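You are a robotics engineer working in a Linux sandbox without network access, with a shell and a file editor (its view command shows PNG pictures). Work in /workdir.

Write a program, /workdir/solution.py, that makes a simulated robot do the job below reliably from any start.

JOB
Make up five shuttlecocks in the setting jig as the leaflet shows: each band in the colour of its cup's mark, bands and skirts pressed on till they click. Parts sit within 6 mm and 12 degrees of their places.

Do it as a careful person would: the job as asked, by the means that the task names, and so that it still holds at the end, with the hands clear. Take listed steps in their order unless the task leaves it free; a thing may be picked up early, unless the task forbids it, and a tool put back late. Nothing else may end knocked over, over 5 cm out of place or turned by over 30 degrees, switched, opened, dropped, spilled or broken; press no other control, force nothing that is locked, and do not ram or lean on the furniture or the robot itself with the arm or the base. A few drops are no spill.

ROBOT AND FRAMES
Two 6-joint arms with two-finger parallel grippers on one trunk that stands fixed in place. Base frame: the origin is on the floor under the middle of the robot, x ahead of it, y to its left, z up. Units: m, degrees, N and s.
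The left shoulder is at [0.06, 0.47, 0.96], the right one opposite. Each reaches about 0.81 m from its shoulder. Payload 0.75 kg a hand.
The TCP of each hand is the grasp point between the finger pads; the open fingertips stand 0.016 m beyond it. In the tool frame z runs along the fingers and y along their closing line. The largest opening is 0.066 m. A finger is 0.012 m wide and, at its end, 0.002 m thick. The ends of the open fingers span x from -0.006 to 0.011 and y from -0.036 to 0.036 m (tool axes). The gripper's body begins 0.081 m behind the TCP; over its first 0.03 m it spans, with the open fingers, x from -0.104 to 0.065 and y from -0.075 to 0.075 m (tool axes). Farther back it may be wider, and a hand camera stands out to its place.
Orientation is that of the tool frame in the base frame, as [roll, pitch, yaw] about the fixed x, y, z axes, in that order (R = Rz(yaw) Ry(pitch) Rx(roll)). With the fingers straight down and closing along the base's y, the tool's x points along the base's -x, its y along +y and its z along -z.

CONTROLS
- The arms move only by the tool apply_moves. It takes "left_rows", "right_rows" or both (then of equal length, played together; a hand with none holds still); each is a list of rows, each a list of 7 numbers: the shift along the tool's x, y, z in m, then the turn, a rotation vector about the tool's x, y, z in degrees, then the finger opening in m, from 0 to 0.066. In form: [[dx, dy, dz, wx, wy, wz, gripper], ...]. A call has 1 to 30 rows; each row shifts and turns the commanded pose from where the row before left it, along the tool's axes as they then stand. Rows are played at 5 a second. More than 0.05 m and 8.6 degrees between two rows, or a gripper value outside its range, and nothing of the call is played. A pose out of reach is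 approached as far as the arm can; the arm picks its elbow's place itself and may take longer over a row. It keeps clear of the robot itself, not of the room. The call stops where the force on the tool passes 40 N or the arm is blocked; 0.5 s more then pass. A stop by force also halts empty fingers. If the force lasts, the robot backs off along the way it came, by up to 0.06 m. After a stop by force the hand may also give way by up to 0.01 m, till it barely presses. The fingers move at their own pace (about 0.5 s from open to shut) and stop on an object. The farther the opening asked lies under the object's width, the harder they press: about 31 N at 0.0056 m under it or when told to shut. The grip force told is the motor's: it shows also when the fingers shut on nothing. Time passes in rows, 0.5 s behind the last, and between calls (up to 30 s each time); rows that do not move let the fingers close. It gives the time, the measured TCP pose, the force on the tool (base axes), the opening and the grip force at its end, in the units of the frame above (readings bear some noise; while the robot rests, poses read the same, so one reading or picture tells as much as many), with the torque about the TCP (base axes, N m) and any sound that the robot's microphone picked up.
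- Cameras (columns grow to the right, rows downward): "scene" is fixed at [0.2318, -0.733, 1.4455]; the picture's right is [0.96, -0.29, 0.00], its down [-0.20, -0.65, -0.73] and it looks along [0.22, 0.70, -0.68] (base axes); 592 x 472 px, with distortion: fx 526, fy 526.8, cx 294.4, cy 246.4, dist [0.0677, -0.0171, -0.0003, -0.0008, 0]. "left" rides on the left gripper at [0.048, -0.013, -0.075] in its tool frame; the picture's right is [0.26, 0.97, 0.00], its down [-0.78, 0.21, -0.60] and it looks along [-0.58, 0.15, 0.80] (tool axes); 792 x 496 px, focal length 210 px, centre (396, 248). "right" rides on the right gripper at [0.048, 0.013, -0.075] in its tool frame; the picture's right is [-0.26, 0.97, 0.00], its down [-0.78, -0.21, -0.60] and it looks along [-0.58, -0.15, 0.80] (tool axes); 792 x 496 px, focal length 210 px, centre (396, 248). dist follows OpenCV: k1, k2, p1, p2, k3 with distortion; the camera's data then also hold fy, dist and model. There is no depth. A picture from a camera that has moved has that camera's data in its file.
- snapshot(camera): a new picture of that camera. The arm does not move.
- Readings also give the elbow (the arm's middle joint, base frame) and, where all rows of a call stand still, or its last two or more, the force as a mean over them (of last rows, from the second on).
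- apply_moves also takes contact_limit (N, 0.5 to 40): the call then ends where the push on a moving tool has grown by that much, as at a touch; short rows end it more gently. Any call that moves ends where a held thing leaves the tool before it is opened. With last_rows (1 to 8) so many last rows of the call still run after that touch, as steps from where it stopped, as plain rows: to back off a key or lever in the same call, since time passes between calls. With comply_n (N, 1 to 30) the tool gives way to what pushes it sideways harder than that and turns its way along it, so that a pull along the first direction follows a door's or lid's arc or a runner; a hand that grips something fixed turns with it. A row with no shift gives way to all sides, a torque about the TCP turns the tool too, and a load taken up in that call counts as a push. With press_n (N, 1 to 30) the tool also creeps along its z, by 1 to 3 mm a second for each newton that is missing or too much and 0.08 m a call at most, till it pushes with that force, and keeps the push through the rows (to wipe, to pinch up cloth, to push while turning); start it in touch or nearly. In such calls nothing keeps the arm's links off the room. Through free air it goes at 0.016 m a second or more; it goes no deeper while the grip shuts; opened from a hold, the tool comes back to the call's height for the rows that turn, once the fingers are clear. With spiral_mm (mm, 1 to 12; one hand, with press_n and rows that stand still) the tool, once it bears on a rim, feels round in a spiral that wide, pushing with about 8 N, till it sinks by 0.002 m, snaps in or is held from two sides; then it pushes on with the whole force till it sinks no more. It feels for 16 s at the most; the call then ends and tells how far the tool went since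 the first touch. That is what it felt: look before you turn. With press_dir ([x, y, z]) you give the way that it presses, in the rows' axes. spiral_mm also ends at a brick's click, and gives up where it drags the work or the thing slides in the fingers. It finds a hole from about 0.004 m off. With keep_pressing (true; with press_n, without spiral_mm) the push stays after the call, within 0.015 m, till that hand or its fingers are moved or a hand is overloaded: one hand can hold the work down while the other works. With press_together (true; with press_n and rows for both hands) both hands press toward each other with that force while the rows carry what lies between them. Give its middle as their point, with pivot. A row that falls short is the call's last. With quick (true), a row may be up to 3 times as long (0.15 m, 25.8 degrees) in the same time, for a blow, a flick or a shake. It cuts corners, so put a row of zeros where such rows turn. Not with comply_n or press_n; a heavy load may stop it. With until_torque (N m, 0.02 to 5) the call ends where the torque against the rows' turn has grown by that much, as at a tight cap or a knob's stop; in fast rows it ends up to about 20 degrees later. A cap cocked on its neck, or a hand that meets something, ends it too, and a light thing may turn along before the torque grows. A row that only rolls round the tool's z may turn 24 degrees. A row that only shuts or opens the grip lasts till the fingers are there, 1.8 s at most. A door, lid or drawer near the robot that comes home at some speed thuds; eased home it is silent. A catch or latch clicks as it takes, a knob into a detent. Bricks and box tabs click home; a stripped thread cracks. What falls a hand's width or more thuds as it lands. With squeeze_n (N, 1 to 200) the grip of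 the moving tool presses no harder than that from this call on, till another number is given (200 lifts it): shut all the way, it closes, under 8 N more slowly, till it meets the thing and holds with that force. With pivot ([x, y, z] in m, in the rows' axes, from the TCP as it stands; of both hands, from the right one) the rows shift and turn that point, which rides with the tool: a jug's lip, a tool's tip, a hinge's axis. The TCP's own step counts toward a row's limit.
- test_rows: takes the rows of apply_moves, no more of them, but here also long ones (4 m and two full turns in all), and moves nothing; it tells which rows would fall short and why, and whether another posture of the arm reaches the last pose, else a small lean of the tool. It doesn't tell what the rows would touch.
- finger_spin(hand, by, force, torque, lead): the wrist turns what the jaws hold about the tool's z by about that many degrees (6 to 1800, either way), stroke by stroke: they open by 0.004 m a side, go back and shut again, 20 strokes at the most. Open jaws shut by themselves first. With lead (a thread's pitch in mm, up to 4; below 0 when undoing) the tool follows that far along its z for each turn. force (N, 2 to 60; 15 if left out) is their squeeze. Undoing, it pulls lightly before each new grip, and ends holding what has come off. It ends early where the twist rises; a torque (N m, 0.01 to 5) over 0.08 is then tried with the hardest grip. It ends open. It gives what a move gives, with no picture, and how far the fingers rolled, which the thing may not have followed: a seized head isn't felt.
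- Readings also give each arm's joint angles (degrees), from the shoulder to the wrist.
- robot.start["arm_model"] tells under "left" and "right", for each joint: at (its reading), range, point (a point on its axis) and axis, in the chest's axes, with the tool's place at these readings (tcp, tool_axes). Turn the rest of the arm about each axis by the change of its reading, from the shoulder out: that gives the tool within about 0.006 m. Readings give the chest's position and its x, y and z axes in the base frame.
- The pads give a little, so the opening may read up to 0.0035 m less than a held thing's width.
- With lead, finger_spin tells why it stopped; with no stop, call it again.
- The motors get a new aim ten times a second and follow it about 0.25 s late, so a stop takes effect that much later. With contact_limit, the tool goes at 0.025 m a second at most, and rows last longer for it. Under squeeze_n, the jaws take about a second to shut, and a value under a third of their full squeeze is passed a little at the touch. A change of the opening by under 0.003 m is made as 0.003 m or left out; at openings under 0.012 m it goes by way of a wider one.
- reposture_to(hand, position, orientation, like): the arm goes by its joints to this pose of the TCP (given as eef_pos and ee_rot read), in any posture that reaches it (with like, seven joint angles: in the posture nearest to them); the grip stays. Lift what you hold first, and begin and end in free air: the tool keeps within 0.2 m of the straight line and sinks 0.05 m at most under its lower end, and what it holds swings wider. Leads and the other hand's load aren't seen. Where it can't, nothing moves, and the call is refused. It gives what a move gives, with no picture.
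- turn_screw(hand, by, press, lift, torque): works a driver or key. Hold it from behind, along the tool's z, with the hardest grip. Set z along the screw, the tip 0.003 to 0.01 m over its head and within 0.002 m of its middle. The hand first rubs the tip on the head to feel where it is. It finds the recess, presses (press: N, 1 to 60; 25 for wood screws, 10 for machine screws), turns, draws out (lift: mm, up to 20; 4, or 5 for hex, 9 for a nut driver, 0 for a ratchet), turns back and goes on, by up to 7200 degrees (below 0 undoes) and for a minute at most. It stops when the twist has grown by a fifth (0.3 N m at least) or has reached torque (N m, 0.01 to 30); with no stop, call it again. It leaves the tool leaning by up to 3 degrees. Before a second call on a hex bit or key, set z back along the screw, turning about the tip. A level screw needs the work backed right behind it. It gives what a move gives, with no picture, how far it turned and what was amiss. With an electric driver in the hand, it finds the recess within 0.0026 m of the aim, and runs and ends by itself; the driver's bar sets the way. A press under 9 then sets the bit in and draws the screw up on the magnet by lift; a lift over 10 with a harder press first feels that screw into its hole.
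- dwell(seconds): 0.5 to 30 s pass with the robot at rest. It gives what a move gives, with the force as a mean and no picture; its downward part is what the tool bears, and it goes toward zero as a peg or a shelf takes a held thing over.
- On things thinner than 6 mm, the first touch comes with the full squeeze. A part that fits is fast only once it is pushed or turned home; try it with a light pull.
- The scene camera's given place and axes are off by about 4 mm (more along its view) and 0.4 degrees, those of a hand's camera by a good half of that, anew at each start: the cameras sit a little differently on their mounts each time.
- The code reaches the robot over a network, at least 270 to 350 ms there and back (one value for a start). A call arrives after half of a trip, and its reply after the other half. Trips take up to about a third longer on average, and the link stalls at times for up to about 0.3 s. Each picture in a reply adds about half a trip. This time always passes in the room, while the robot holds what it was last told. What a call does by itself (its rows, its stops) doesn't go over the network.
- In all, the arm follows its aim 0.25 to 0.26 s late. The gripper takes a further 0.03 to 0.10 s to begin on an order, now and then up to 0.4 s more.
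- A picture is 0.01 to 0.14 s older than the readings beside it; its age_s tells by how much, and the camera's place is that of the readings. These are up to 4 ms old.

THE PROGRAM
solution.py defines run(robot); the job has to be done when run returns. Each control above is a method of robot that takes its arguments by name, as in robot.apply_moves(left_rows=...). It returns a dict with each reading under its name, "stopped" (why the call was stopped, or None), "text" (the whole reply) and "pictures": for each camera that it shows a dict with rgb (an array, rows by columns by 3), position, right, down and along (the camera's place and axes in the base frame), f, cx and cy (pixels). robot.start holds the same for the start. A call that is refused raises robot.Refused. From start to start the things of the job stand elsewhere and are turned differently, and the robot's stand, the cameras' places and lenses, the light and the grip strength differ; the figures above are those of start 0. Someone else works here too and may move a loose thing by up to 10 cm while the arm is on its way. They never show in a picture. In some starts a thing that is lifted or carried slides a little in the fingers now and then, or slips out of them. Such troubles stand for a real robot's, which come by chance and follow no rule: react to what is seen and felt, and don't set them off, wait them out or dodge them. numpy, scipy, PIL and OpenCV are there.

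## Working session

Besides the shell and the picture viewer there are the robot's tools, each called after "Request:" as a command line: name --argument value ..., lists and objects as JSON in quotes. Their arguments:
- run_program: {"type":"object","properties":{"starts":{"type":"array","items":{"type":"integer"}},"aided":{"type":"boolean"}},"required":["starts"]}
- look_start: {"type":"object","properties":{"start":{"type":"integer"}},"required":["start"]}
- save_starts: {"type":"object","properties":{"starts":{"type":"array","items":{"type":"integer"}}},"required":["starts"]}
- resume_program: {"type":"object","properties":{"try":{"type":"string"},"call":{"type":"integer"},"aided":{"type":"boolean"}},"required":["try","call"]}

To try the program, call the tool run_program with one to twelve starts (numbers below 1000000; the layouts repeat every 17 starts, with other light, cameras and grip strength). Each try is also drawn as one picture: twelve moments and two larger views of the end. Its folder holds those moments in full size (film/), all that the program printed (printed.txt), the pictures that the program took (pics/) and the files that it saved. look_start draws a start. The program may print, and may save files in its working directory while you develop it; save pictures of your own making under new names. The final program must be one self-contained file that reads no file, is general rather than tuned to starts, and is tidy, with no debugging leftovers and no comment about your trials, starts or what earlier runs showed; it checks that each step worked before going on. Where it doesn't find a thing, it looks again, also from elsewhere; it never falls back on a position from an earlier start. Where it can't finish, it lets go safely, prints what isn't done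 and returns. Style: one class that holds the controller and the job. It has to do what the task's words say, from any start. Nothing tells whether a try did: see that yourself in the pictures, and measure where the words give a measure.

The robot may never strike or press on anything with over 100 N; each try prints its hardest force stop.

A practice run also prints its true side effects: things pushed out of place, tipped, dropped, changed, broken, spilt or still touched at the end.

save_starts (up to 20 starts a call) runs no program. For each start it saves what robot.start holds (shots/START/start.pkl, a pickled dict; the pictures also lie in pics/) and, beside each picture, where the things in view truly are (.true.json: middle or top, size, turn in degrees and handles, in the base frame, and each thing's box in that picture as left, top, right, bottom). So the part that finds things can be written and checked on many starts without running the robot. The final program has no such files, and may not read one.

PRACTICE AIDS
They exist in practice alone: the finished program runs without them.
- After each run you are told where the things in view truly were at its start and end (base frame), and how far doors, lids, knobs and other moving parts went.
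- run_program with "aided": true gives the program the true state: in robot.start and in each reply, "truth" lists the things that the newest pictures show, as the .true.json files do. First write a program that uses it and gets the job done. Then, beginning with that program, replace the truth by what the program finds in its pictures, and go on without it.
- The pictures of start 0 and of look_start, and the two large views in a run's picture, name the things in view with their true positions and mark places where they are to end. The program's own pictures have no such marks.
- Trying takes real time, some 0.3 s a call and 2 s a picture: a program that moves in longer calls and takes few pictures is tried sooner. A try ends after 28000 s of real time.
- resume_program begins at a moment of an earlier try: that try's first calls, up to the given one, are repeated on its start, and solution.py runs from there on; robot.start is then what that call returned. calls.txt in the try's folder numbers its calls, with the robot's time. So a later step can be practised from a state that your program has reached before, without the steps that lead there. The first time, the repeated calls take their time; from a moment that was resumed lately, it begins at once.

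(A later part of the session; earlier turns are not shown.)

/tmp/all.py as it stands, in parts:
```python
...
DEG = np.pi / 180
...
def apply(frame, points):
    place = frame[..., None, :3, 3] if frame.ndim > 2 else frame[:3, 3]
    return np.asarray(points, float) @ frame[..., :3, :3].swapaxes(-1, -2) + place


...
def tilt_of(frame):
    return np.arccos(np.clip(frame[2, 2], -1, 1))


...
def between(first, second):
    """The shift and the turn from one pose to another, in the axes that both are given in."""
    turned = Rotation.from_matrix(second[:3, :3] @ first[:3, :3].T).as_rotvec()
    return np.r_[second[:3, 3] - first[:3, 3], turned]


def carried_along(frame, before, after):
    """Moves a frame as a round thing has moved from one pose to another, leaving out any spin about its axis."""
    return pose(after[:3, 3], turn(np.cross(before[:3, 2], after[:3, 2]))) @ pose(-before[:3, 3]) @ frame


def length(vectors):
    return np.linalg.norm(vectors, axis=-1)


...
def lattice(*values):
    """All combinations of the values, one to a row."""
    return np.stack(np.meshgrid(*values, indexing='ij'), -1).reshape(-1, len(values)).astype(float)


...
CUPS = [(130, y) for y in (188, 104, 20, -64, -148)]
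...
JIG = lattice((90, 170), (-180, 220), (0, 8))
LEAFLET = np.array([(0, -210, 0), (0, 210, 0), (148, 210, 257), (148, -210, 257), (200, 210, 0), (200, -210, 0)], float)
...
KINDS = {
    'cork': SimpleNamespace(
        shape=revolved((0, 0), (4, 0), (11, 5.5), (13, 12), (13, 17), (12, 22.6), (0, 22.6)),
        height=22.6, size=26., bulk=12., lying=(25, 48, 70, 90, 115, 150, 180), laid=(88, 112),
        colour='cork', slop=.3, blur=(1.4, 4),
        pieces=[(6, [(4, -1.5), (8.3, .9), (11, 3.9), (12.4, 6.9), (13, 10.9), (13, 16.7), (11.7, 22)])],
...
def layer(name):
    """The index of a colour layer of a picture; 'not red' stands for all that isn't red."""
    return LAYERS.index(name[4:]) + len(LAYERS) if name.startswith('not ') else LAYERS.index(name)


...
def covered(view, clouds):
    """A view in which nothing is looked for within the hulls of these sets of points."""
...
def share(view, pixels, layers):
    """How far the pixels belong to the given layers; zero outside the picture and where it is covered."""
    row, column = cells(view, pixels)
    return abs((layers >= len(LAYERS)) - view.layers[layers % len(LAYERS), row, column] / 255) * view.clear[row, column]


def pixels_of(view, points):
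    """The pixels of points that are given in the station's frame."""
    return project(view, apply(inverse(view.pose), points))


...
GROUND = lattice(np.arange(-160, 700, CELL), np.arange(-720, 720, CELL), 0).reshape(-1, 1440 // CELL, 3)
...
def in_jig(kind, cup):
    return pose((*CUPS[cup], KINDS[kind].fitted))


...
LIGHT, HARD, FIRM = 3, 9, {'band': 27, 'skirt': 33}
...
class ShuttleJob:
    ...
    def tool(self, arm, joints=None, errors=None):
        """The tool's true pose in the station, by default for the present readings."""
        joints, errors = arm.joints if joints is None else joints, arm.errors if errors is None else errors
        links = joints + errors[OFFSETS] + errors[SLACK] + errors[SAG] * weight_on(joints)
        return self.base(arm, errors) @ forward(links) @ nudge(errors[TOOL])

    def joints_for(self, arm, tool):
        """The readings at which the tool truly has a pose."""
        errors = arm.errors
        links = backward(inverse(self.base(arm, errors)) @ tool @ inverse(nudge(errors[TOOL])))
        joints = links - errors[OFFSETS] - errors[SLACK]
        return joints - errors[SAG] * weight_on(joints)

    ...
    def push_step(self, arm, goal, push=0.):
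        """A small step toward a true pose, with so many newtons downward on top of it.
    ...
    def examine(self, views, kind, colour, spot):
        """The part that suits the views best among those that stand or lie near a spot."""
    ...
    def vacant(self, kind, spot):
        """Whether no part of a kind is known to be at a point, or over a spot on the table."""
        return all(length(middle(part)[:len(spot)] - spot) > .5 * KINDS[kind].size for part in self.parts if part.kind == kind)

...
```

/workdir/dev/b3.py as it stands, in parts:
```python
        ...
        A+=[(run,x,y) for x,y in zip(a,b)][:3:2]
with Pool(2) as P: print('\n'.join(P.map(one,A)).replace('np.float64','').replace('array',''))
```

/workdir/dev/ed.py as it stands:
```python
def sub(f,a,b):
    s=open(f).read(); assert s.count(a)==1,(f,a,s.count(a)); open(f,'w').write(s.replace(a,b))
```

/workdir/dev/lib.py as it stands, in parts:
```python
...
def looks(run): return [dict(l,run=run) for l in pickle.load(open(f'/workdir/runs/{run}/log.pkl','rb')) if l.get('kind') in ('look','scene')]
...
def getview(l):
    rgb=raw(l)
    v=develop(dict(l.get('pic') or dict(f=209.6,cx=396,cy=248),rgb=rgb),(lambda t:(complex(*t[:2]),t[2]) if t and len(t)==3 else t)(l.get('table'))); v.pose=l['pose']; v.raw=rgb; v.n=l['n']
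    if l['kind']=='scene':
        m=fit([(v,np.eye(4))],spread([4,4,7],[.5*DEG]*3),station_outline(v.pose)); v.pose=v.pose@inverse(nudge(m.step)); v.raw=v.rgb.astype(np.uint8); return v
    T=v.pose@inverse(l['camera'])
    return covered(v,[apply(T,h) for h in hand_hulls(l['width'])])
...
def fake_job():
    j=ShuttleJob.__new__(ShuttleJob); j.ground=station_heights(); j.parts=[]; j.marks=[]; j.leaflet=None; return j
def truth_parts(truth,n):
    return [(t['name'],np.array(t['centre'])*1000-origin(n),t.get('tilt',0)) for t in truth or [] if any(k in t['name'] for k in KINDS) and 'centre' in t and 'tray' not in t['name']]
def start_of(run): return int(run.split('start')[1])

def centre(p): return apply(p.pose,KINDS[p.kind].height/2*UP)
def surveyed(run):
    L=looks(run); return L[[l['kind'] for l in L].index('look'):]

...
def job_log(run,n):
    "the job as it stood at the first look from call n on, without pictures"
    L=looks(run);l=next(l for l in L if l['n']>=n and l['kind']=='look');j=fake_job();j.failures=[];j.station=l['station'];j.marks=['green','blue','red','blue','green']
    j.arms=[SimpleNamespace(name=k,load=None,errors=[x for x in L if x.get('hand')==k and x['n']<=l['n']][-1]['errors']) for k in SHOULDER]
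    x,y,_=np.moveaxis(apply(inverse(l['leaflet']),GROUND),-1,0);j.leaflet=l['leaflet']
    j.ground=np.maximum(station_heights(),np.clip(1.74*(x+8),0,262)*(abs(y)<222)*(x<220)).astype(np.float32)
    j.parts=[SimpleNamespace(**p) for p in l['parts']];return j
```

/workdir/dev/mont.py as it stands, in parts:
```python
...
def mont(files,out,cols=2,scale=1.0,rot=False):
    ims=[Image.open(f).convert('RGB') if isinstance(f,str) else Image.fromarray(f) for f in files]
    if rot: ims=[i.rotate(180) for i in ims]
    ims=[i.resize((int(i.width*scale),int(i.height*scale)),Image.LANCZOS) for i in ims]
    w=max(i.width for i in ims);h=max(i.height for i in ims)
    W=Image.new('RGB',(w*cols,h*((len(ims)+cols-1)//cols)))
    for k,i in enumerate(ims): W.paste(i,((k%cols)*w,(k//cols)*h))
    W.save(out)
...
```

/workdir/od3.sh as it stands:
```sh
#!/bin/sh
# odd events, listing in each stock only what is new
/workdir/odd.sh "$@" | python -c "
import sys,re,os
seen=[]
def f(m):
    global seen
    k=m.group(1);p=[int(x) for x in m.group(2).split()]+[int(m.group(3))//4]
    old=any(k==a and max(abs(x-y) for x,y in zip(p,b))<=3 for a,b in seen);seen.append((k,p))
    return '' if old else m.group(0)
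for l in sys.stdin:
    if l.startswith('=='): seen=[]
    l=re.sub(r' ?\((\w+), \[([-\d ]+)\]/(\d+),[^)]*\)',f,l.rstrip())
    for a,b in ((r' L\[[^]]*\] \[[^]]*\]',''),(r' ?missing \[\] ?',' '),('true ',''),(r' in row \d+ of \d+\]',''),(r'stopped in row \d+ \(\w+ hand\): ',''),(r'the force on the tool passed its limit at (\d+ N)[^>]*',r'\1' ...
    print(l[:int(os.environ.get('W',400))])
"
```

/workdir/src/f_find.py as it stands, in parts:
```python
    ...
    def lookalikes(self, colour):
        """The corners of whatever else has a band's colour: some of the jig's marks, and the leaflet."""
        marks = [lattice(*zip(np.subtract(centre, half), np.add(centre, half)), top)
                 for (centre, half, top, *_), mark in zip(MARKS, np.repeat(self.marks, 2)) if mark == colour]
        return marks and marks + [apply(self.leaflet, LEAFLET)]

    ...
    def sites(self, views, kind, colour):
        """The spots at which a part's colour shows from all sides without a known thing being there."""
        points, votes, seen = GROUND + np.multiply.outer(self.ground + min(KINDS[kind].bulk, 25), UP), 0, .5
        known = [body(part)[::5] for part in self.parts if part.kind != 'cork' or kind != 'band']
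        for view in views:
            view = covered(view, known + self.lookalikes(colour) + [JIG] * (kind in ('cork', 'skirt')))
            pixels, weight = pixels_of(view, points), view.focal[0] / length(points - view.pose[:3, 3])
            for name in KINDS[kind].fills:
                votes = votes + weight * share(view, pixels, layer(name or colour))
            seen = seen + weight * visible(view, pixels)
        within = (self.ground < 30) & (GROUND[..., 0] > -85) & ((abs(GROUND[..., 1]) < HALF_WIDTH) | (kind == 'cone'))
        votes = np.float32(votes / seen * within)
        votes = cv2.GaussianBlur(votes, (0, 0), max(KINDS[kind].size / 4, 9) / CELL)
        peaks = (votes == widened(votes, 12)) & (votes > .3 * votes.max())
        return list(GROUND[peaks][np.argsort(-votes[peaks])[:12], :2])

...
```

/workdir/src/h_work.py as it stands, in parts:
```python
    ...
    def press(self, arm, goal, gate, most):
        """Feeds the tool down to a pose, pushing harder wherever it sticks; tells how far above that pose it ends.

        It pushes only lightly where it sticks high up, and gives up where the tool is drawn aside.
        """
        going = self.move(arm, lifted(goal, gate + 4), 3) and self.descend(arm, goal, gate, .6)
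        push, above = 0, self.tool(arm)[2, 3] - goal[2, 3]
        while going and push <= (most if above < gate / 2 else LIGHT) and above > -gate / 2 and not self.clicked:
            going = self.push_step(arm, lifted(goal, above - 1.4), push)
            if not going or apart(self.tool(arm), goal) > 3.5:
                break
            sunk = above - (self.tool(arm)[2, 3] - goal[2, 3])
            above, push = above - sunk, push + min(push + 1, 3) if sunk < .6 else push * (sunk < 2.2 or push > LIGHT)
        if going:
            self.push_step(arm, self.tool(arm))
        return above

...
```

```bash
cd /workdir && cat dev/p1.py; cat dev/lib.py; cat dev/ed.py; ls runs | tr '\n' ' '
```

```text
"offline planner: p1.py N..."
from lib import *
def job_for(n):
    j=fake_job();j.failures=[];j.station=pose(origin(n));j.marks=['green','blue','red','blue','green']
    j.arms=[SimpleNamespace(name=k,load=None,errors=np.zeros(30)) for k in SHOULDER]
    j.find_surroundings([scene(n)]);j.ground[abs(GROUND[...,1])>480]=np.minimum(j.ground[abs(GROUND[...,1])>480],60)
    d=json.load(open(glob.glob(f'/workdir/shots/{n}/pics/*scene*.true.json')[0]));d=d if isinstance(d,list) else d['things']
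    P=lambda k,T,c=None:SimpleNamespace(kind=k,colour=c,pose=T,cup=None)
    j.parts=[P(k,T) for k in('cork','skirt') for T in seats_for(k)]+[P('band',T,c) for T,c in zip(seats_for('band'),'blue green green blue red'.split())]
    j.parts+=[P('cone',pose(c*(1,1,0))) for nm,c,t in truth_parts(d,n) if 'cone' in nm]
    return j
def simulate(j,most=40):
    out=[]
    for k,c in STEPS:
      for _ in range(8):
        if j.next_for(c)!=k: break
        parts=[p for p in j.loose() if (p.kind,p.colour)==j.wanted(k,c)];sit=[p for p in parts if sits(p,in_jig(k,c))]
        if sit:
            if k=='skirt': out.append('press:%.1f'%j.prices(PRESSES[k],in_jig(k,c),with_margins(j.heights(sit[0],*(o for o in j.parts if o.cup==c))),RESERVE)[0].min())
            sit[0].cup=c;continue
        leg=j.next_leg(parts,c)
        if not leg: return out+['STUCK']
        out.append('%s%s%s/%.0f:%.0f'%(leg.arm.name[0].upper(),leg.part.kind[:3],leg.cup if leg.cup is not None else '(%d,%d)'%tuple(leg.place[:2,3].round()),180-tilt_of(leg.grasp.held)/DEG,leg.price))
        leg.part.pose=leg.place
    return out
if __name__=='__main__':
    for n in sys.argv[1:]:
        t=time.time();j=job_log(*(lambda r,c:(r,int(c)))(*n.split(':'))) if ':' in n else job_for(int(n));out=simulate(j);print(n,len(out),'left',len(j.loose()),'%.0fs'%(time.time()-t),' '.join(out))
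import pickle,glob,time,sys,json,os
_src=''.join(open(f).read() for f in sorted(glob.glob('/workdir/src/[a-y]_*.py')));open('/tmp/all.py','w').write(_src);exec(compile(_src,'/tmp/all.py','exec'))
sys.path.insert(0,'/workdir/dev'); from mont import mont
from PIL import Image
np.set_printoptions(suppress=True,linewidth=250,precision=2)
def looks(run): return [dict(l,run=run) for l in pickle.load(open(f'/workdir/runs/{run}/log.pkl','rb')) if l.get('kind') in ('look','scene')]
import functools
@functools.lru_cache(None)
def picmap(run):
    ns=[int(x.split()[0]) for x in open(f'/workdir/runs/{run}/calls.txt') if 'snapshot' in x]
    fs=sorted((f for f in glob.glob(f'/workdir/runs/{run}/pics/*.png') if not os.path.basename(f).startswith('000')),key=lambda f:int(os.path.basename(f).split('_')[0]))
    return dict(zip(ns,fs))
def raw(l):
    f=glob.glob(f"/workdir/runs/{l['run']}/p{l['n']:04d}.*") or [picmap(l['run'])[l['n']]]
    return np.array(Image.open(f[0]).convert('RGB'))
def getview(l):
    rgb=raw(l)
    v=develop(dict(l.get('pic') or dict(f=209.6,cx=396,cy=248),rgb=rgb),(lambda t:(complex(*t[:2]),t[2]) if t and len(t)==3 else t)(l.get('table'))); v.pose=l['pose']; v.raw=rgb; v.n=l['n']
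    if l['kind']=='scene':
        m=fit([(v,np.eye(4))],spread([4,4,7],[.5*DEG]*3),station_outline(v.pose)); v.pose=v.pose@inverse(nudge(m.step)); v.raw=v.rgb.astype(np.uint8); return v
    T=v.pose@inverse(l['camera'])
    return covered(v,[apply(T,h) for h in hand_hulls(l['width'])])
def side_view(v,xy,zr=(-5,35),hw=22,res=.1):
    "resample on the vertical plane through xy facing the camera"
    e=v.pose[:3,3];d=unit(np.r_[xy-e[:2],0]);t=np.cross(d,UP)
    Z,U=np.mgrid[zr[1]:zr[0]:-res,-hw:hw:res]
    P=np.r_[xy,0]+U[...,None]*t+Z[...,None]*UP
    uv=project(v,apply(inverse(v.pose),P)).astype(np.float32)
    return cv2.remap(v.raw,uv,None,cv2.INTER_CUBIC)
def gaze(v,p,half=25,size=380,gamma=.7):
    "virtual camera looking at p; returns image and projector"
    e=v.pose[:3,3];z=unit(p-e);x=unit(np.cross(z,UP));y=np.cross(z,x);k=size/2/half*length(p-e)
    B,A=np.mgrid[:size,:size]-(size-1)/2
    P=e+100*(z+A[...,None]/k*x+B[...,None]/k*y)
    im=cv2.remap(v.raw,project(v,apply(inverse(v.pose),P)).astype(np.float32),None,cv2.INTER_CUBIC)
    im=(255*(im/255)**gamma).astype(np.uint8)
    def pr(Q):
        Q=Q-e; return np.stack([Q@x/(Q@z),Q@y/(Q@z)],-1)*k+(size-1)/2
    return im,pr
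def ring(r,z,n=48): a=np.arange(n)*2*np.pi/n; return np.c_[r*np.cos(a),r*np.sin(a),np.full(n,z)]
def dots(im,uv,c=(255,0,0),r=1):
    for u in uv: cv2.circle(im,tuple(int(round(x*8)) for x in np.clip(u,-5000,5000)),int(r*8),c,-1,cv2.LINE_AA,3)

def overlay(v,T,kind,colour=None,size=260,text=''):
    im,pr=gaze(v,apply(T,(0,0,KINDS[kind].height/2)),22 if kind in('cork','band') else 50,size)
    e=part_outline(kind,colour)(v,inverse(v.pose)@T)
    if len(e.pixels)>4:
        off,found=find_edges(v,e,2);P=apply(T,e.points);good=found&(abs(off)<1.5*e.sigma)
        dots(im,pr(P[good]),(255,255,0),.8);dots(im,pr(P[~good]),(255,0,255),.8)
    cv2.putText(im,text,(3,13),0,.42,(255,255,0)); return im
ORG={0:(385,0),11:(385,0),3:(435,50),7:(435,50),13:(435,50),16:(435,50),6:(335,-100)}
def origin(n): return np.array([*ORG.get(n%17,(335,-50)),740.])
def scene(n):
    p=pickle.load(open(f'/workdir/shots/{n}/start.pkl','rb'))['pictures']['scene'];v=develop(p)
    v.pose=pose(np.array(p['position'])*1000-origin(n),np.array([p[a] for a in('right','down','along')]).T);v.raw=v.rgb.astype(np.uint8);return v

def fake_job():
    j=ShuttleJob.__new__(ShuttleJob); j.ground=station_heights(); j.parts=[]; j.marks=[]; j.leaflet=None; return j
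def truth_parts(truth,n):
    return [(t['name'],np.array(t['centre'])*1000-origin(n),t.get('tilt',0)) for t in truth or [] if any(k in t['name'] for k in KINDS) and 'centre' in t and 'tray' not in t['name']]
def start_of(run): return int(run.split('start')[1])

def centre(p): return apply(p.pose,KINDS[p.kind].height/2*UP)
def surveyed(run):
    L=looks(run); return L[[l['kind'] for l in L].index('look'):]

def job_at(run,n):
    "the job as it stood at the first look from call n on"
    L=looks(run);l=next(l for l in L if l['n']>=n and l['kind']=='look');j=fake_job();j.failures=[];j.station=l['station'];j.marks=['green','blue','red','blue','green']
    j.arms=[SimpleNamespace(name=k,errors=[x for x in L if x.get('hand')==k and x['n']<=l['n']][-1]['errors']) for k in SHOULDER]
    j.find_surroundings([getview(x) for x in surveyed(run) if x['n']<=34]);j.parts=[SimpleNamespace(**p) for p in l['parts']];return j
def brief(T): return '%s/%.0f'%(T[:3,3].round(1),tilt_of(T)/DEG)

def job_log(run,n):
    "the job as it stood at the first look from call n on, without pictures"
    L=looks(run);l=next(l for l in L if l['n']>=n and l['kind']=='look');j=fake_job();j.failures=[];j.station=l['station'];j.marks=['green','blue','red','blue','green']
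    j.arms=[SimpleNamespace(name=k,load=None,errors=[x for x in L if x.get('hand')==k and x['n']<=l['n']][-1]['errors']) for k in SHOULDER]
    x,y,_=np.moveaxis(apply(inverse(l['leaflet']),GROUND),-1,0);j.leaflet=l['leaflet']
    j.ground=np.maximum(station_heights(),np.clip(1.74*(x+8),0,262)*(abs(y)<222)*(x<220)).astype(np.float32)
    j.parts=[SimpleNamespace(**p) for p in l['parts']];return j
def sub(f,a,b):
    s=open(f).read(); assert s.count(a)==1,(f,a,s.count(a)); open(f,'w').write(s.replace(a,b))
002_start7 004_start1 005_start1 006_start1 007_start1 007_start11 007_start3 008_start5 009_start1 009_start11 010_start1 011_start1 012_start1 013_start1 014_start0 014_start13 014_start15 014_start2 014_start7 014_start8 015_start1 016_start1 017_start0 017_start1 017_start2 017_start3 017_start4 017_start6 018_start1 019_start0 019_start1 019_start2 019_start3 019_start6 019_start7 020_start1 021_start17 021_start18 021_start20 021_start21 021_start22 021_start24 021_start28 021_start30 022_start68 022_start69 022_start70 022_start71 022_start72 022_start74 022_start75 022_start79 022_start81 022_start84 023_start68 023_start71 023_start72 023_start74 023_start75 023_start77 024_start102 024_start103 024_start105 024_start108 024_start109 024_start111 024_start115 024_start118 025_start18 026_start18 027_start18 028_start119 028_start120 028_start122 028_start125 029_start126 029_start130 029_start132 029_start136 029_start137 029_start138 029_start142 030_start139 030_start140 030_start141 030_start144 030_start146 030_start147 030_start149 031_start150 031_start151 031_start152 031_start153 031_start154 031_start157 031_start162 
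```

```bash
cd /workdir && sed -n 781,786p runs/031_start153/calls.txt | cut -c1-600; ls runs/031_start153 | grep -v '^p[0-9]'; df -h /workdir | tail -1
```

```text
781 2026.2 s apply_moves
782 2028.2 s apply_moves
783 2030.6 s apply_moves
784 2035.4 s apply_moves
785 2035.7 s snapshot
786 2037.3 s apply_moves
calls.txt
film
film.png
log.pkl
log.txt
pics
printed.txt
solution.py
/dev/vda        252G  8.9G   73G  11% /
```

```bash
cd /workdir/dev && export OMP_NUM_THREADS=1 && cat > j2.py <<'E'
from lib import *
for run,a,b,z in (('031_start153',773,785,95.),('031_start151',1680,1694,93.3),('031_start150',1958,1972,95.),('024_start105',0,775,0),('024_start109',0,710,0)):
    L=[l for l in looks(run) if l['kind']=='look']
    i=[l['n'] for l in L].index(b);l0,l1=L[i-1],L[i]
    j=fake_job();j.station=l1['station'];arm=SimpleNamespace(name=l1['hand'],errors=l1['errors'],joints=l1['q'])
    T=j.tool(arm);cup=int(length(CUPS-T[:2,3]).argmin())
    goal=in_jig('skirt',cup);held=l1['held']
    P=T@held; goal=carried_along(T,P,goal)
    print(run,'q',l1['q']/DEG,'dq',(l1['q']-j.joints_for(arm,goal))/DEG,between(goal,T)*[1,1,1,57,57,57])
E
python j2.py
```

```text
031_start153 q [-49.88  70.37  31.92   1.21  39.57  -4.85] dq [-0.03  0.25 -1.49  0.08  0.69 -0.04] [ 2.12 -2.68  6.17 -0.37 -0.39  0.  ]
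031_start151 q [-52.09  75.66  21.42 -17.04  45.32  13.2 ] dq [-0.04  0.2  -1.21 -0.28  0.18 -0.07] [ 0.89 -3.39  6.07 -0.84 -0.24  0.  ]
031_start150 q [-53.92  74.01  24.44  -5.9   43.78   7.96] dq [-0.07 -0.92  0.55  0.1  -0.22 -0.09] [-0.15 -0.84  7.86 -0.44 -0.38 -0.  ]
024_start105 q [-45.11  71.83  27.58   1.67  44.65   4.82] dq [-0.03 -0.25  0.21 -0.09 -1.    0.  ] [ 1.52 -2.26  3.48 -0.78 -0.69 -0.  ]
024_start109 q [-37.06  63.07  40.88  -4.34  52.89   1.84] dq [-0.02 -0.53  0.56 -0.01 -0.35 -0.02] [-0.39 -0.06  2.82 -0.21 -0.25 -0.  ]
```

```bash
cd /workdir && cat > dev/j3.py <<'E'
import re,glob,sys,numpy as np
rows=[]
for f in sorted(glob.glob('/workdir/runs/0[23]*/log.txt')):
    if f.split('/')[3][:3]<'021': continue
    kind=None;first=False
    for l in open(f):
        l=re.sub(r'\s+',' ',l).replace('[ ','[').replace(' ]',']')
        m=re.match(r'\[(\d+)\] (.*)',l)
        if not m: continue
        n,t=m.groups()
        if t.startswith('PICK ') and 'FAILED' not in t: arm,kind=t.split()[1:3]; g=int(re.search(r'grasp (-?\d+)',t).group(1)); q0=np.array(re.search(r' q \[(.*?)\]',t).group(1).split(),float); first=True; tilt=int(re.search(r'\]/(\d+)',t).group(1))
        elif t.startswith('grip') and t.split()[2]=='0': w0=float(t.split()[4])
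        elif t.startswith('PUT') and ' q ' in t: q=np.array(re.search(r' q \[(.*?)\]',t).group(1).split(),float); cup=t.split()[1]
        elif t.startswith('LOAD') and first and kind=='skirt':
            first=False; a,b=[np.array(x.split(),float) for x in re.findall(r'\[(.*?)\]',t)[:2]]; w=float(re.search(r' w ([\d.]+)',t).group(1))
            if w>30 and tilt==0: rows.append((g,np.linalg.norm(a),np.linalg.norm(b),w-w0,abs(q[5]-q0[5]),q[2],f.split('/')[3],n))
for g in sorted({r[0] for r in rows}):
    r=np.array([x[1:6] for x in rows if x[0]==g]);print(g,len(r),'shift',np.percentile(r[:,0],[50,90,100]).round(1),'tilt',np.percentile(r[:,1],[50,90,100]).round(1),'dw<-1',(r[:,2]<-1).sum(),'spin',np.percentile(r[:,3],[50,100]),'elbow',np.percentile(r[:,4],[0,50]))
print([(x[0],round(x[1],1),round(x[2],1),round(x[3],1),x[4],x[6],x[7]) for x in rows if x[3]<-1 or x[1]>4])
E
python dev/j3.py | sed 's/np.float64//g' | cut -c1-2000; cd dev; export OMP_NUM_THREADS=1; sed -i 's/SimpleNamespace(name=k,load=None,errors=np.zeros(30)) for k in SHOULDER/SimpleNamespace(name=k,side=i,load=None,errors=np.zeros(30)) for i,k in enumerate(SHOULDER)/' p1.py; ls ../shots | tr '\n' ' '; python p1.py 11 3 6 1 | sed 's/.*\(.ski0\)/\1/; s/ .cor[^ ]*//g; s/ .ban[^ ]*//g'
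```

```text
0 43 shift [1.7 6.9 9.3] tilt [0.9 2.9 4.6] dw<-1 2 spin [ 3. 23.] elbow [43. 52.]
8 33 shift [1.7 5.  6.6] tilt [1.  2.8 4.5] dw<-1 0 spin [21. 47.] elbow [35. 44.]
15 13 shift [1.1 2.7 4.7] tilt [1.2 2.7 4.6] dw<-1 0 spin [10. 46.] elbow [36. 65.]
21 47 shift [1.3 5.3 7.5] tilt [0.8 1.8 2.3] dw<-1 1 spin [ 4. 60.] elbow [34. 37.]
27 5 shift [1.7 2.3 2.4] tilt [0.9 1.6 1.9] dw<-1 0 spin [1. 9.] elbow [57. 78.]
33 16 shift [0.8 1.9 5.3] tilt [1.1 3.  5. ] dw<-1 0 spin [56. 96.] elbow [28. 29.]
40 16 shift [2.5 6.2 7.5] tilt [1.7 3.6 6.9] dw<-1 2 spin [131.5 157. ] elbow [31.  36.5]
48 3 shift [0.6 5.  6.1] tilt [ 3.2  9.5 11.1] dw<-1 0 spin [ 99. 100.] elbow [44. 44.]
[(0, (4.7), (3.2), 0.0, (4.0), '021_start17', '121'), (8, (5.1), (0.4), 0.0, (25.0), '021_start17', '786'), (0, (2.0), (0.6), -1.4, (9.0), '021_start18', '154'), (8, (6.3), (0.8), 0.0, (1.0), '021_start18', '571'), (8, (4.1), (0.2), 0.0, (2.0), '021_start22', '585'), (8, (4.6), (4.5), 0.0, (10.0), '021_start22', '944'), (21, (4.6), (0.6), 0.0, (17.0), '021_start24', '652'), (21, (4.4), (1.6), -1.9, (17.0), '021_start28', '504'), (40, (4.5), (3.1), 0.0, (128.0), '021_start28', '584'), (8, (6.6), (4.3), 0.0, (30.0), '021_start28', '691'), (8, (4.5), (0.2), 0.0, (35.0), '021_start30', '1298'), (0, (4.3), (2.9), 0.0, (9.0), '022_start70', '268'), (0, (5.6), (0.2), 0.0, (3.0), '022_start75', '220'), (21, (7.2), (2.3), 0.0, (1.0), '024_start102', '461'), (0, (5.0), (2.4), -0.3, (4.0), '024_start103', '150'), (21, (6.8), (1.8), 0.0, (1.0), '024_start103', '547'), (21, (6.2), (1.2), -0.3, (1.0), '024_start103', '637'), (21, (7.5), (0.8), -0.3, (41.0), '024_start103', '748'), (48, (6.1), (11.1), -0.2, (99.0), '024_start105', '604'), (8, (5.4), (4.5), 0.0, (33.0), '024_start105', '866'), (40, (5.7), (2.3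), 0.0, (110.0), '024_start109', '858'), (0, (9.2), (1.8), -0.4, (4.0), '024_start111', '180'), (15, (4.7), (1.6), 0.0, (2.0), '024_start111', '616'), (0, (3.8), (4.1), -2.6, (5.0), '028_start119', '312'), (21, (4.5), (0.7), 0.0, (2.0), '028_start120', '413'), (40, (6.1), (3.9), 0.0, (109.0), '029_start126', '734'), (33, (5.3), (3.7), 0.0, (11.0), '029_start126', '900'), (0, (8.4), (0.1), 0.0, (4.0), '029_start130', '149'), (0, (9.0), (2.8), 0.0, (4.0), '029_start137', '188'), (0, (5.6), (3.4), 0.0, (1.0), '030_start141', '209'), (0, (5.4), (0.5), 0.0, (1.0), '030_start146', '174'), (0, (4.8), (0.7), 0.0, (21.0), '030_start146', '262'), (0, (6.9), (1.3), 0.0, (9.0), '031_start150', '264'), (40, (6.2), (3.2), -1.6, (148.0), '031_start150', '1958'), (40, (7.5), (6.9), -2.8, (142.0), '031_start151', '1680'), (0, (9.3), (4.6), 0.0, (4.0), '031_start153', '123'), (8, (4.9), (1.7), 
0 1 10 11 12 13 14 15 16 17 18 19 2 20 21 22 23 24 25 26 27 28 29 3 30 31 32 33 34 4 41 5 51 6 7 8 9 Lski0/0:-1 press:0.1 Rcon(57,25)/15:6 Lcon0/8:0 Lski(130,20)/21:7 Rski4/27:2 press:0.1 Lski3/40:5 press:0.5 Lski2/21:1 press:0.9 Lski1/8:-0 press:0.3 Rcon(57,-25)/8:6 Lcon1/15:1 Rcon2/27:3 Rcon3/15:2 Rcon4/21:3
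Lski0/0:-1 press:0.1 Lcon0/27:2 Lski(130,-64)/40:12 Rski4/33:3 press:0.7 Lski3/40:5 press:2.0 Lski2/21:1 press:1.0 Lski1/8:0 press:0.4 Rcon(57,-50)/21:8 Lcon1/21:1 Rcon2/48:7 Rcon3/33:6 Rcon4/15:2
Lski0/0:-1 press:0.1 Rcon0/33:3 Lski(130,104)/15:5 Rski4/15:1 press:0.0 Lski(130,104)/15:5 Rski3/15:1 press:0.0 Lski2/33:4 press:0.2 Lski1/15:0 press:0.6 Rcon1/15:2 Rcon2/8:1 Rcon3/0:1 Rcon4/0:1
Lski0/0:-1 press:0.1 Rcon(57,50)/8:5 Lcon0/8:0 Lski(130,20)/21:5 Rski4/8:1 press:0.0 Lski(130,20)/21:5 Rski3/8:1 press:0.1 Lski2/21:1 press:0.4 Lski1/8:-0 press:0.2 Rcon1/27:2 Rcon2/15:1 Rcon3/8:1 Rcon4/0:1
```

```bash
cd /workdir/dev && export OMP_NUM_THREADS=1 && python - <<'E'
from ed import sub
sub('../src/h_work.py',"""        if going:
            self.push_step(arm, self.tool(arm))
""","""        if going and most > LIGHT:
            self.push_step(arm, self.tool(arm))
""")
E
cat s6.py s1.py; cd ..; W=220 ./od3.sh 031_start150 031_start154 | tail -42
```

```text
"examine at a given spot: kind run:lo-hi:x,y"
from lib import *
ims=[];K=sys.argv[1]
for a in sys.argv[2:]:
    run,r,xy=a.split(':');lo,hi=map(int,r.split('-'));xy=np.array(eval(xy),float)
    L=[l for l in looks(run) if lo<=l['n']<=hi];V=[getview(l) for l in L];j=job_log(run,hi)
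    print([(t[1].round().tolist(),t[2]) for t in truth_parts(L[-1]['truth'],start_of(run)) if K in t[0]],[brief(p.pose) for p in j.parts if p.kind==K])
    j.parts=j.others(*[p for p in j.loose(K) if strays(p) and length(middle(p)[:2]-xy)<60]);R=[];r=j.refine
    print('sites',np.array(j.sites(V,K,None))[:6].tolist())
    def ref(v,p,*a): t=tilt_of(p.pose);m=r(v,p,*a);R.append((t,p,m));return m
    j.refine=ref;p=j.examine(V,K,None,xy)
    print([(round(t/DEG),brief(q.pose),'q%.2f %d s%.2f'%(m.quality,m.hits,q.sureness)) for t,q,m in sorted(R,key=lambda x:-x[1].merit)[:3]])
    for v in (j.facing(V,p.kind,p.colour,np.r_[xy,30])*5)[:5]:
        v.raw=(v.raw*np.where(v.clear[...,None],1,(1,.8,.8))).astype(np.uint8);ims.append(overlay(v,p.pose,p.kind,p.colour,260,str(v.n)))
mont(ims,'/workdir/pics/a.png',5)
from lib import *
# offline take_stock: run:from-to
for a in sys.argv[1:]:
    run,r=a.split(':');lo,hi=map(int,r.split('-'))
    L=[l for l in looks(run) if lo<=l['n']<=hi];V=[getview(l) for l in L];j=job_log(run,hi)
    for k in 'skirt','cone':
        if run[:3]=='030':
            for t in truth_parts(L[-1]['truth'],start_of(run)):
                if k=='cone' and k in t[0] and j.vacant(k,t[1][:2]): j.parts.append(SimpleNamespace(kind=k,colour=None,cup=None,pose=pose(t[1]*(1,1,0))))
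            for s in seats_for(k):
                if j.missing()[k,None] and j.vacant(k,s[:2,3]): j.parts.append(SimpleNamespace(kind=k,colour=None,cup=None,pose=s))
    j.parts=j.others(*[p for p in j.loose('band') if strays(p)]);m=j.missing();print(a,m);n=len(j.parts);t=time.time()
    for w in m: print(np.array(j.sites(V,*w))[:5].tolist())
    j.take_stock(V,[]);print([(p.kind,brief(p.pose),round(p.sureness,2)) for p in j.parts[n:]],'%.0fs'%(time.time()-t))
== 031_start150
36 L cork [0 216 6] g0 >0 <49 DROPPED> FAILED S@86 (cork, [0 205 13]/67, [0 -0 0]/65)
115 R band green [0 -122 16] g8 >[57 75 -0] <127 DROPPED> FAILED S@172 (band, [58 57 0]/0)
196 L skirt [20 392 7] g0 >0 <209 DROPPED> FAILED S@253 (skirt, [14 398 17]/78, [0 -0 0]/78)
299 L cone [-54 -62 0] g15 >0 <315 DROPPED> FAILED S@367 (cone, [-3 -26 21]/102, [-1 0 1]/101)
404 L cork [0 120 6] g8 >1 <416 DROPPED> FAILED S@474 (cork, [-7 142 29]/151, [-0 0 1]/155)
604 L cork [-7 142 29]/151 g146 >[64 32 18] q0.9 P0.8/3 FAILED T[20.5 14.5 -2.4]/0 S@689 (cork, [77 40 0]/0, [0 -0 0]/0)
720 L band blue [0 -74 16] g21 >1 <734 DROPPED> FAILED S@784 (band, [96 46 8]/0, [0 -0 0]/180)
784 L band blue [96 46 8] g8 >1 q0.7 P6.1/3 q0.6 P5.9/3 q0.7 P6.2/3 q0.7 P5.8/3 q0.7 P-0.2/27 ok TIPS-0.5/27 L9 FAILED T[0. 0. 0.1]/180 S@948 (band, [130 104 22]/0, [0 0 2]/180) TIPS1.9/27 R28 FAILED T[0. 0. 0.1]/180 S@1
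1022 R band blue [130 104 30]/180 g117 >[59 -352 12] q0.7 P-1.3/3 FAILED S@1105 (band, [62 -358 0]/0, [0 -0 0]/0)
1105 R band blue [62 -358 0] g27 >1 q0.5 SLID FAILED >[58 -350 5] q0.7 SLID P-1.4/3 ok S@1189 (band, [58 -349 0]/0, [0 -0 0]/0)
1189 R band blue [58 -349 0] g33 >1 q0.3 P6.1/3 q0.6 P0.4/9! ok
1226 R band red [0 -266 16] g8 >2 <1236 DROPPED> FAILED S@1286 (band, [59 -216 0]/0, [0 0 0]/0)
1317 R band blue [0 -218 16] g0 >3 <1330 DROPPED> FAILED S@1380 (band, [45 -200 0]/0, [0 0 0]/180)
1380 R band blue [45 -200 0] g0 >3 q0.4 P-0.8/27 ok TIPS-0.1/27 R0 FAILED T[0. 0. 0.1]/180 S@1490 (band, [130 -64 25]/0, [0 0 0]/180) TIPS-0.2/27 R0 FAILED T[0. 0. 0.1]/180 S@1567 
1567 R band blue [130 -64 30]/180 g117 >[59 -277 12] q0.8 P-1.3/3 FAILED S@1647 (band, [68 -284 0]/0, [-0 0 0]/0)
1683 R band green [0 -170 16] g0 >4 <1694 DROPPED> FAILED S@1744 (band, [40 -178 0]/0, [0 0 0]/0)
1854 L skirt [155 308 7] g21 >[130 20 25] <1868 DROPPED> FAILED S@1944 no-skirt
1944 L skirt [65 308 7] g40 >3 q0.3 SLID P2.2/3 q0.3 SLID q0.2 SLID FAILED T[0. 3. 21.9]/2 >[130 20 25] q0.3 SLID P1.9/3 q0.3 FAILED S@2074 no-skirt (skirt, [205 68 9]/72, [0 -0 0]/72)
2135 L skirt [14 398 17]/78 g85 >[106 250 10] q0.4 SLID P-1.3/3 q0.4 SLID ok T[-0.6 -1. -1.2]/73
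2162 L skirt [105 250 10]/73 g40 >2 q0.3 SLID P-0.6/3 q0.3 SLID ok T[0. -0. 0.9]/0 TIPS2.5/15! R15 ok T[-1. -1. -0.1]/2 S@2292 no-skirt S@2359 no-skirt S@2425 no-skirt S@2491 no-skirt S@2553 no-skirt <GAVE UP no skirt co
2612 R cone [118 -248 0] g0 >3 <2626 DROPPED> FAILED S@2667 (cone, [107 -291 20]/102, [0 0 1]/101)
2730 R cone [141 -375 0] g0 >4 <2743 DROPPED> FAILED T[-8. 20. 1.2]/42 S@2834 (cone, [130 -148 51]/41, [0 -0 0]/42)
== 031_start154
68 R band green [0 -122 16] g8 >[57 75 -0] <82 DROPPED> FAILED S@116 (band, [-6 -125 14]/38)
280 L cork [0 168 6] g8 <288 40 N> FAILED S@322 
380 R cork [0 24 6] g0 >3 <390 DROPPED> FAILED S@431 (cork, [3 22 7]/13, [0 0 0]/13)
468 R cork [3 22 7]/13 g0 >4 <481 DROPPED> FAILED S@523 (cork, [-56 -37 7]/69, [0 0 0]/68)
523 R cork [-56 -37 7]/69 g56 >[-0 72 6] q0.4 P20.8/3 q0.4 P20.7/3 q0.4 P16.5/3 q0.4 P0.4/3 ok T[-2. 0. 0.7]/2
626 R cork [0 72 6] g8 >4 q0.9 P7.6/3 q0.9 P3.9/3 q0.9 SLID P-1.1/3 ok T[0. 0. 0.3]/0
786 R band green [-5 -125 13]/38 g27 >4 <796 DROPPED> FAILED S@830 (band, [43 -125 0]/0)
862 L skirt [200 392 7] g21 >[130 20 25] <875 DROPPED> FAILED S@934 no-skirt
1080 L skirt [65 308 7] g21 >2 q0.5 SLID P0.1/3 q0.5 SLID ok T[0. 0. 0.9]/0 TIPS1.0/12! R16 ok T[0. 0. -0.1]/0 S@1199 no-skirt S@1254 no-skirt S@1310 no-skirt S@1365 no-skirt S@1399 (skirt, [214 210 0]/0, [-0 -0 0]/0) <G
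```

```bash
cd /workdir/dev && export OMP_NUM_THREADS=1 && python - <<'E'
from ed import sub
sub('../src/f_find.py',"""            view = covered(view, known + self.lookalikes(colour) + [JIG] * (kind in ('cork', 'skirt')))
""","""            view = covered(view, known + self.lookalikes(colour) + [apply(self.leaflet, LEAFLET)] + [JIG] * (kind in ('cork', 'skirt')))
""")
sub('../src/f_find.py',"(GROUND[..., 0] > -85) & (","(abs(GROUND[..., 0] - 165) < 250) & (")
E
cd ..; for r in 150 151 152 154 162; do echo $r; grep -h "SURVEY\|STOCK" runs/031_start$r/log.txt | sed 's/\] \[(.*/]/' | awk '/SURVEY/{a=$1} /STOCK missing \[\(/{printf "%s%s %s%s; ", a,$1,$4,$5}'; echo; done
```

```text
150
[1871][1944] [('skirt',None)]; [1995][2074] [('skirt',None)]; [2225][2292] [('skirt',None)]; [2292][2359] [('skirt',None)]; [2359][2425] [('skirt',None)]; [2425][2491] [('skirt',None)]; [2491][2553] [('skirt',None)]; 
151
[447][509] [('cork',None)]; [509][571] [('cork',None)]; [571][633] [('cork',None)]; [633][699] [('cork',None)]; 
152

154
[879][934] [('skirt',None)]; [1144][1199] [('skirt',None)]; [1199][1254] [('skirt',None)]; [1254][1310] [('skirt',None)]; [1310][1365] [('skirt',None)]; 
162
[167][240] [('skirt',None)]; [367][440] [('skirt',None)]; [553][626] [('skirt',None)]; [676][749] [('skirt',None)]; [860][939] [('skirt',None)]; [956][1035] [('skirt',None)]; [1155][1229] [('skirt',None)]; 
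```

```bash
cd /workdir/dev && export OMP_NUM_THREADS=1 && cat > s7.py <<'E'
"all candidates for one more part: kind run:lo-hi"
from lib import *
K=sys.argv[1]
for a in sys.argv[2:]:
    run,r=a.split(':');lo,hi=map(int,r.split('-'))
    L=[l for l in looks(run) if lo<=l['n']<=hi];V=[getview(l) for l in L];j=job_log(run,hi+1);t=time.time()
    for v,l in zip(V,L):
        if l['kind']=='scene':
            light,table,tray=v.layers[[layer('thread'),layer('table'),layer('tray')]]/255
            v.clear=v.clear&~cv2.morphologyEx(np.uint8((light<.35)&(table+tray<.3)),cv2.MORPH_OPEN,np.ones((27,27),np.uint8))
    print(a,'truth',{(*t[1].round().tolist(),t[2]) for l in L for t in truth_parts(l['truth'],start_of(run)) if K in t[0] and min(length(centre(p)-t[1]) for p in j.parts if p.kind==K)>5})
    sites=j.sites(V,K,None);print(' sites',np.array(sites)[:5].tolist())
    spots=lattice(*(np.linspace(low+8,high-8,int((high-low)/KINDS[K].size)+1) for low,high in zip(JIG[0,:2],JIG[-1,:2])))
    F=[j.examine(V,K,None,s) for s in list(sites)+list(spots) if j.vacant(K,s)]
    print(' ',' '.join('%s/%.0f s%.2f m%.0f'%(centre(p).round(),tilt_of(p.pose)/DEG,p.sureness,p.merit) for p in sorted(F,key=lambda p:-p.sureness)[:5]),'%.0fs'%(time.time()-t))
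E
(python s7.py skirt 031_start150:1871-1944 031_start150:1995-2074 031_start150:2225-2292 031_start154:879-934 031_start154:1144-1199 > /tmp/o1 2>&1 & python s7.py skirt 031_start151:447-509 031_start162:167-240 031_start162:553-626 031_start162:1155-1229 > /tmp/o2 2>&1; python s7.py cork 031_start151:447-509 031_start151:509-571 >> /tmp/o2 2>&1; wait); cat /tmp/o1 /tmp/o2 | tr -s ' '
```

```text
031_start150:1871-1944 truth {(139.0, 61.0, 28.0, 72)}
 sites [[-72.0, 266.0], [-72.0, -188.0], [-74.0, 186.0], [106.0, -16.0], [-74.0, 32.0]]
 [-102. -334. 21.]/72 s0.50 m37 [-102. 261. 21.]/72 s0.41 m63 [-104. -449. 21.]/72 s0.40 m15 [-113. 224. 21.]/72 s0.38 m43 [ -93. -203. 21.]/72 s0.32 m23 53s
031_start150:1995-2074 truth {(133.0, 62.0, 28.0, 73)}
 sites [[-72.0, 268.0], [-72.0, 190.0], [-72.0, -192.0], [106.0, -18.0], [-74.0, -94.0]]
 [-106. -473. 21.]/72 s0.40 m15 [-120. -314. 21.]/72 s0.40 m20 [-102. 256. 34.]/95 s0.39 m57 [-111. 228. 21.]/72 s0.37 m41 [ -93. -199. 21.]/72 s0.35 m28 61s
031_start150:2225-2292 truth {(133.0, 62.0, 28.0, 73)}
 sites [[-72.0, 270.0], [-72.0, -198.0], [-74.0, 196.0], [-70.0, -294.0], [-76.0, -82.0]]
 [-100. -327. 21.]/72 s0.49 m36 [-122. -388. 34.]/95 s0.42 m14 [133. 62. 28.]/71 s0.34 m128 [133. 62. 28.]/71 s0.33 m122 [-110. 238. 34.]/95 s0.33 m32 61s
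031_start154:879-934 truth set()
 sites [[246.0, 228.0], [-72.0, 260.0], [-74.0, -80.0], [-74.0, -144.0], [-72.0, 172.0]]
 [214. 209. 34.]/0 s0.63 m155 [-118. -301. 34.]/95 s0.40 m13 [-102. 255. 21.]/72 s0.37 m45 [-104. 404. 21.]/72 s0.37 m19 [-102. 124. 21.]/72 s0.33 m30 59s
031_start154:1144-1199 truth {(214.0, 210.0, 34.0, 0)}
 sites [[248.0, 226.0], [-72.0, 262.0], [-74.0, -148.0], [-74.0, -82.0], [104.0, 58.0]]
 [215. 210. 34.]/0 s0.64 m157 [-109. -297. 21.]/72 s0.43 m25 [-104. 400. 21.]/72 s0.32 m14 [-111. 231. 34.]/95 s0.32 m33 [-95. 119. 21.]/72 s0.29 m22 54s
031_start151:447-509 truth set()
 sites [[122.0, 142.0], [-72.0, -16.0], [-70.0, 328.0], [-72.0, 260.0], [-72.0, 180.0]]
 [-115. -361. 21.]/72 s0.42 m16 [-100. 333. 21.]/72 s0.41 m39 [-93. 225. 21.]/72 s0.35 m40 [-94. -21. 21.]/72 s0.33 m22 [-102. 248. 21.]/72 s0.33 m40 52s
031_start162:167-240 truth {(87.0, 276.0, 28.0, 84), (99.0, 263.0, 27.0, 83)}
 sites [[122.0, 152.0], [-68.0, 432.0], [-72.0, 262.0], [-70.0, -332.0], [-72.0, 312.0]]
 [-105. 448. 10.]/77 s0.59 m72 [ 86. 276. 27.]/83 s0.55 m196 [ 87. 276. 28.]/83 s0.52 m107 [-109. -287. 21.]/72 s0.43 m28 [-94. 264. 21.]/72 s0.31 m31 52s
031_start162:553-626 truth {(87.0, 276.0, 28.0, 84), (99.0, 263.0, 27.0, 83)}
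 sites [[118.0, 142.0], [-72.0, 262.0], [-72.0, 318.0], [-74.0, -134.0], [-70.0, 424.0]]
 [-92. 442. 21.]/72 s0.48 m37 [-105. -312. 34.]/95 s0.41 m17 [-93. 262. 21.]/72 s0.35 m44 [-94. 270. 21.]/72 s0.32 m31 [ -96. -116. 21.]/72 s0.31 m27 58s
031_start162:1155-1229 truth {(87.0, 276.0, 28.0, 84), (99.0, 263.0, 27.0, 83)}
 sites [[116.0, 142.0], [-70.0, 310.0], [-72.0, 262.0], [-68.0, 424.0], [-74.0, -36.0]]
 [-98. 414. 21.]/72 s0.43 m34 [-111. -292. 34.]/95 s0.42 m19 [-100. 270. 21.]/72 s0.33 m35 [-94. 252. 21.]/72 s0.31 m30 [-104. -3. 21.]/72 s0.27 m15 64s
031_start151:447-509 truth {(0.0, -372.0, 12.0, 81)}
 sites [[138.0, 140.0], [110.0, 142.0], [0.0, -372.0], [104.0, -18.0], [104.0, 60.0]]
 [ -0. -372. 11.]/83 s0.99 m142 [101. 135. 23.]/115 s0.36 m19 [104. 135. 23.]/115 s0.36 m18 [106. 135. 19.]/180 s0.31 m12 [104. 66. 23.]/150 s0.30 m11 138s
031_start151:509-571 truth {(0.0, -372.0, 12.0, 81)}
 sites [[138.0, 140.0], [0.0, -372.0], [106.0, -16.0], [104.0, 60.0], [144.0, 82.0]]
 [ -0. -372. 12.]/82 s1.03 m158 [150. 151. 19.]/180 s0.33 m16 [107. 135. 23.]/150 s0.33 m17 [105. 135. 23.]/115 s0.32 m25 [149. 139. 23.]/150 s0.32 m15 129s
```

```bash
cd /workdir/dev && export OMP_NUM_THREADS=1 && cat > t1.py <<'E'
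from lib import *
ims=[]
for run in '031_start150','031_start153','024_start105','024_start108':
    L=surveyed(run);V=[getview(l) for l in L if l['n']<=34]
    G=lattice(np.arange(-260,900,2),np.arange(-900,900,2),0).reshape(-1,900,3)
    b=np.max([share(v,pixels_of(v,G),layer('table')) for v in V],0)
    rows=(b[:,250:650]>.3).mean(1);cols=(b[120:400]>.3).mean(0)
    print(run,'x',G[rows>.15,0,0][[0,-1]],'y',G[0,cols>.15,1][[0,-1]])
    ims.append(np.uint8(255*np.dstack([b]*3))[::-2,::-2].copy())
mont(ims,'/workdir/pics/a.png',2)
E
python t1.py
```

```text
031_start150 x [-86. 612.] y [-900.  898.]
031_start153 x [-90. 614.] y [-900.  898.]
024_start105 x [-94. 616.] y [-900.  850.]
024_start108 x [-86. 614.] y [-900.  898.]
```

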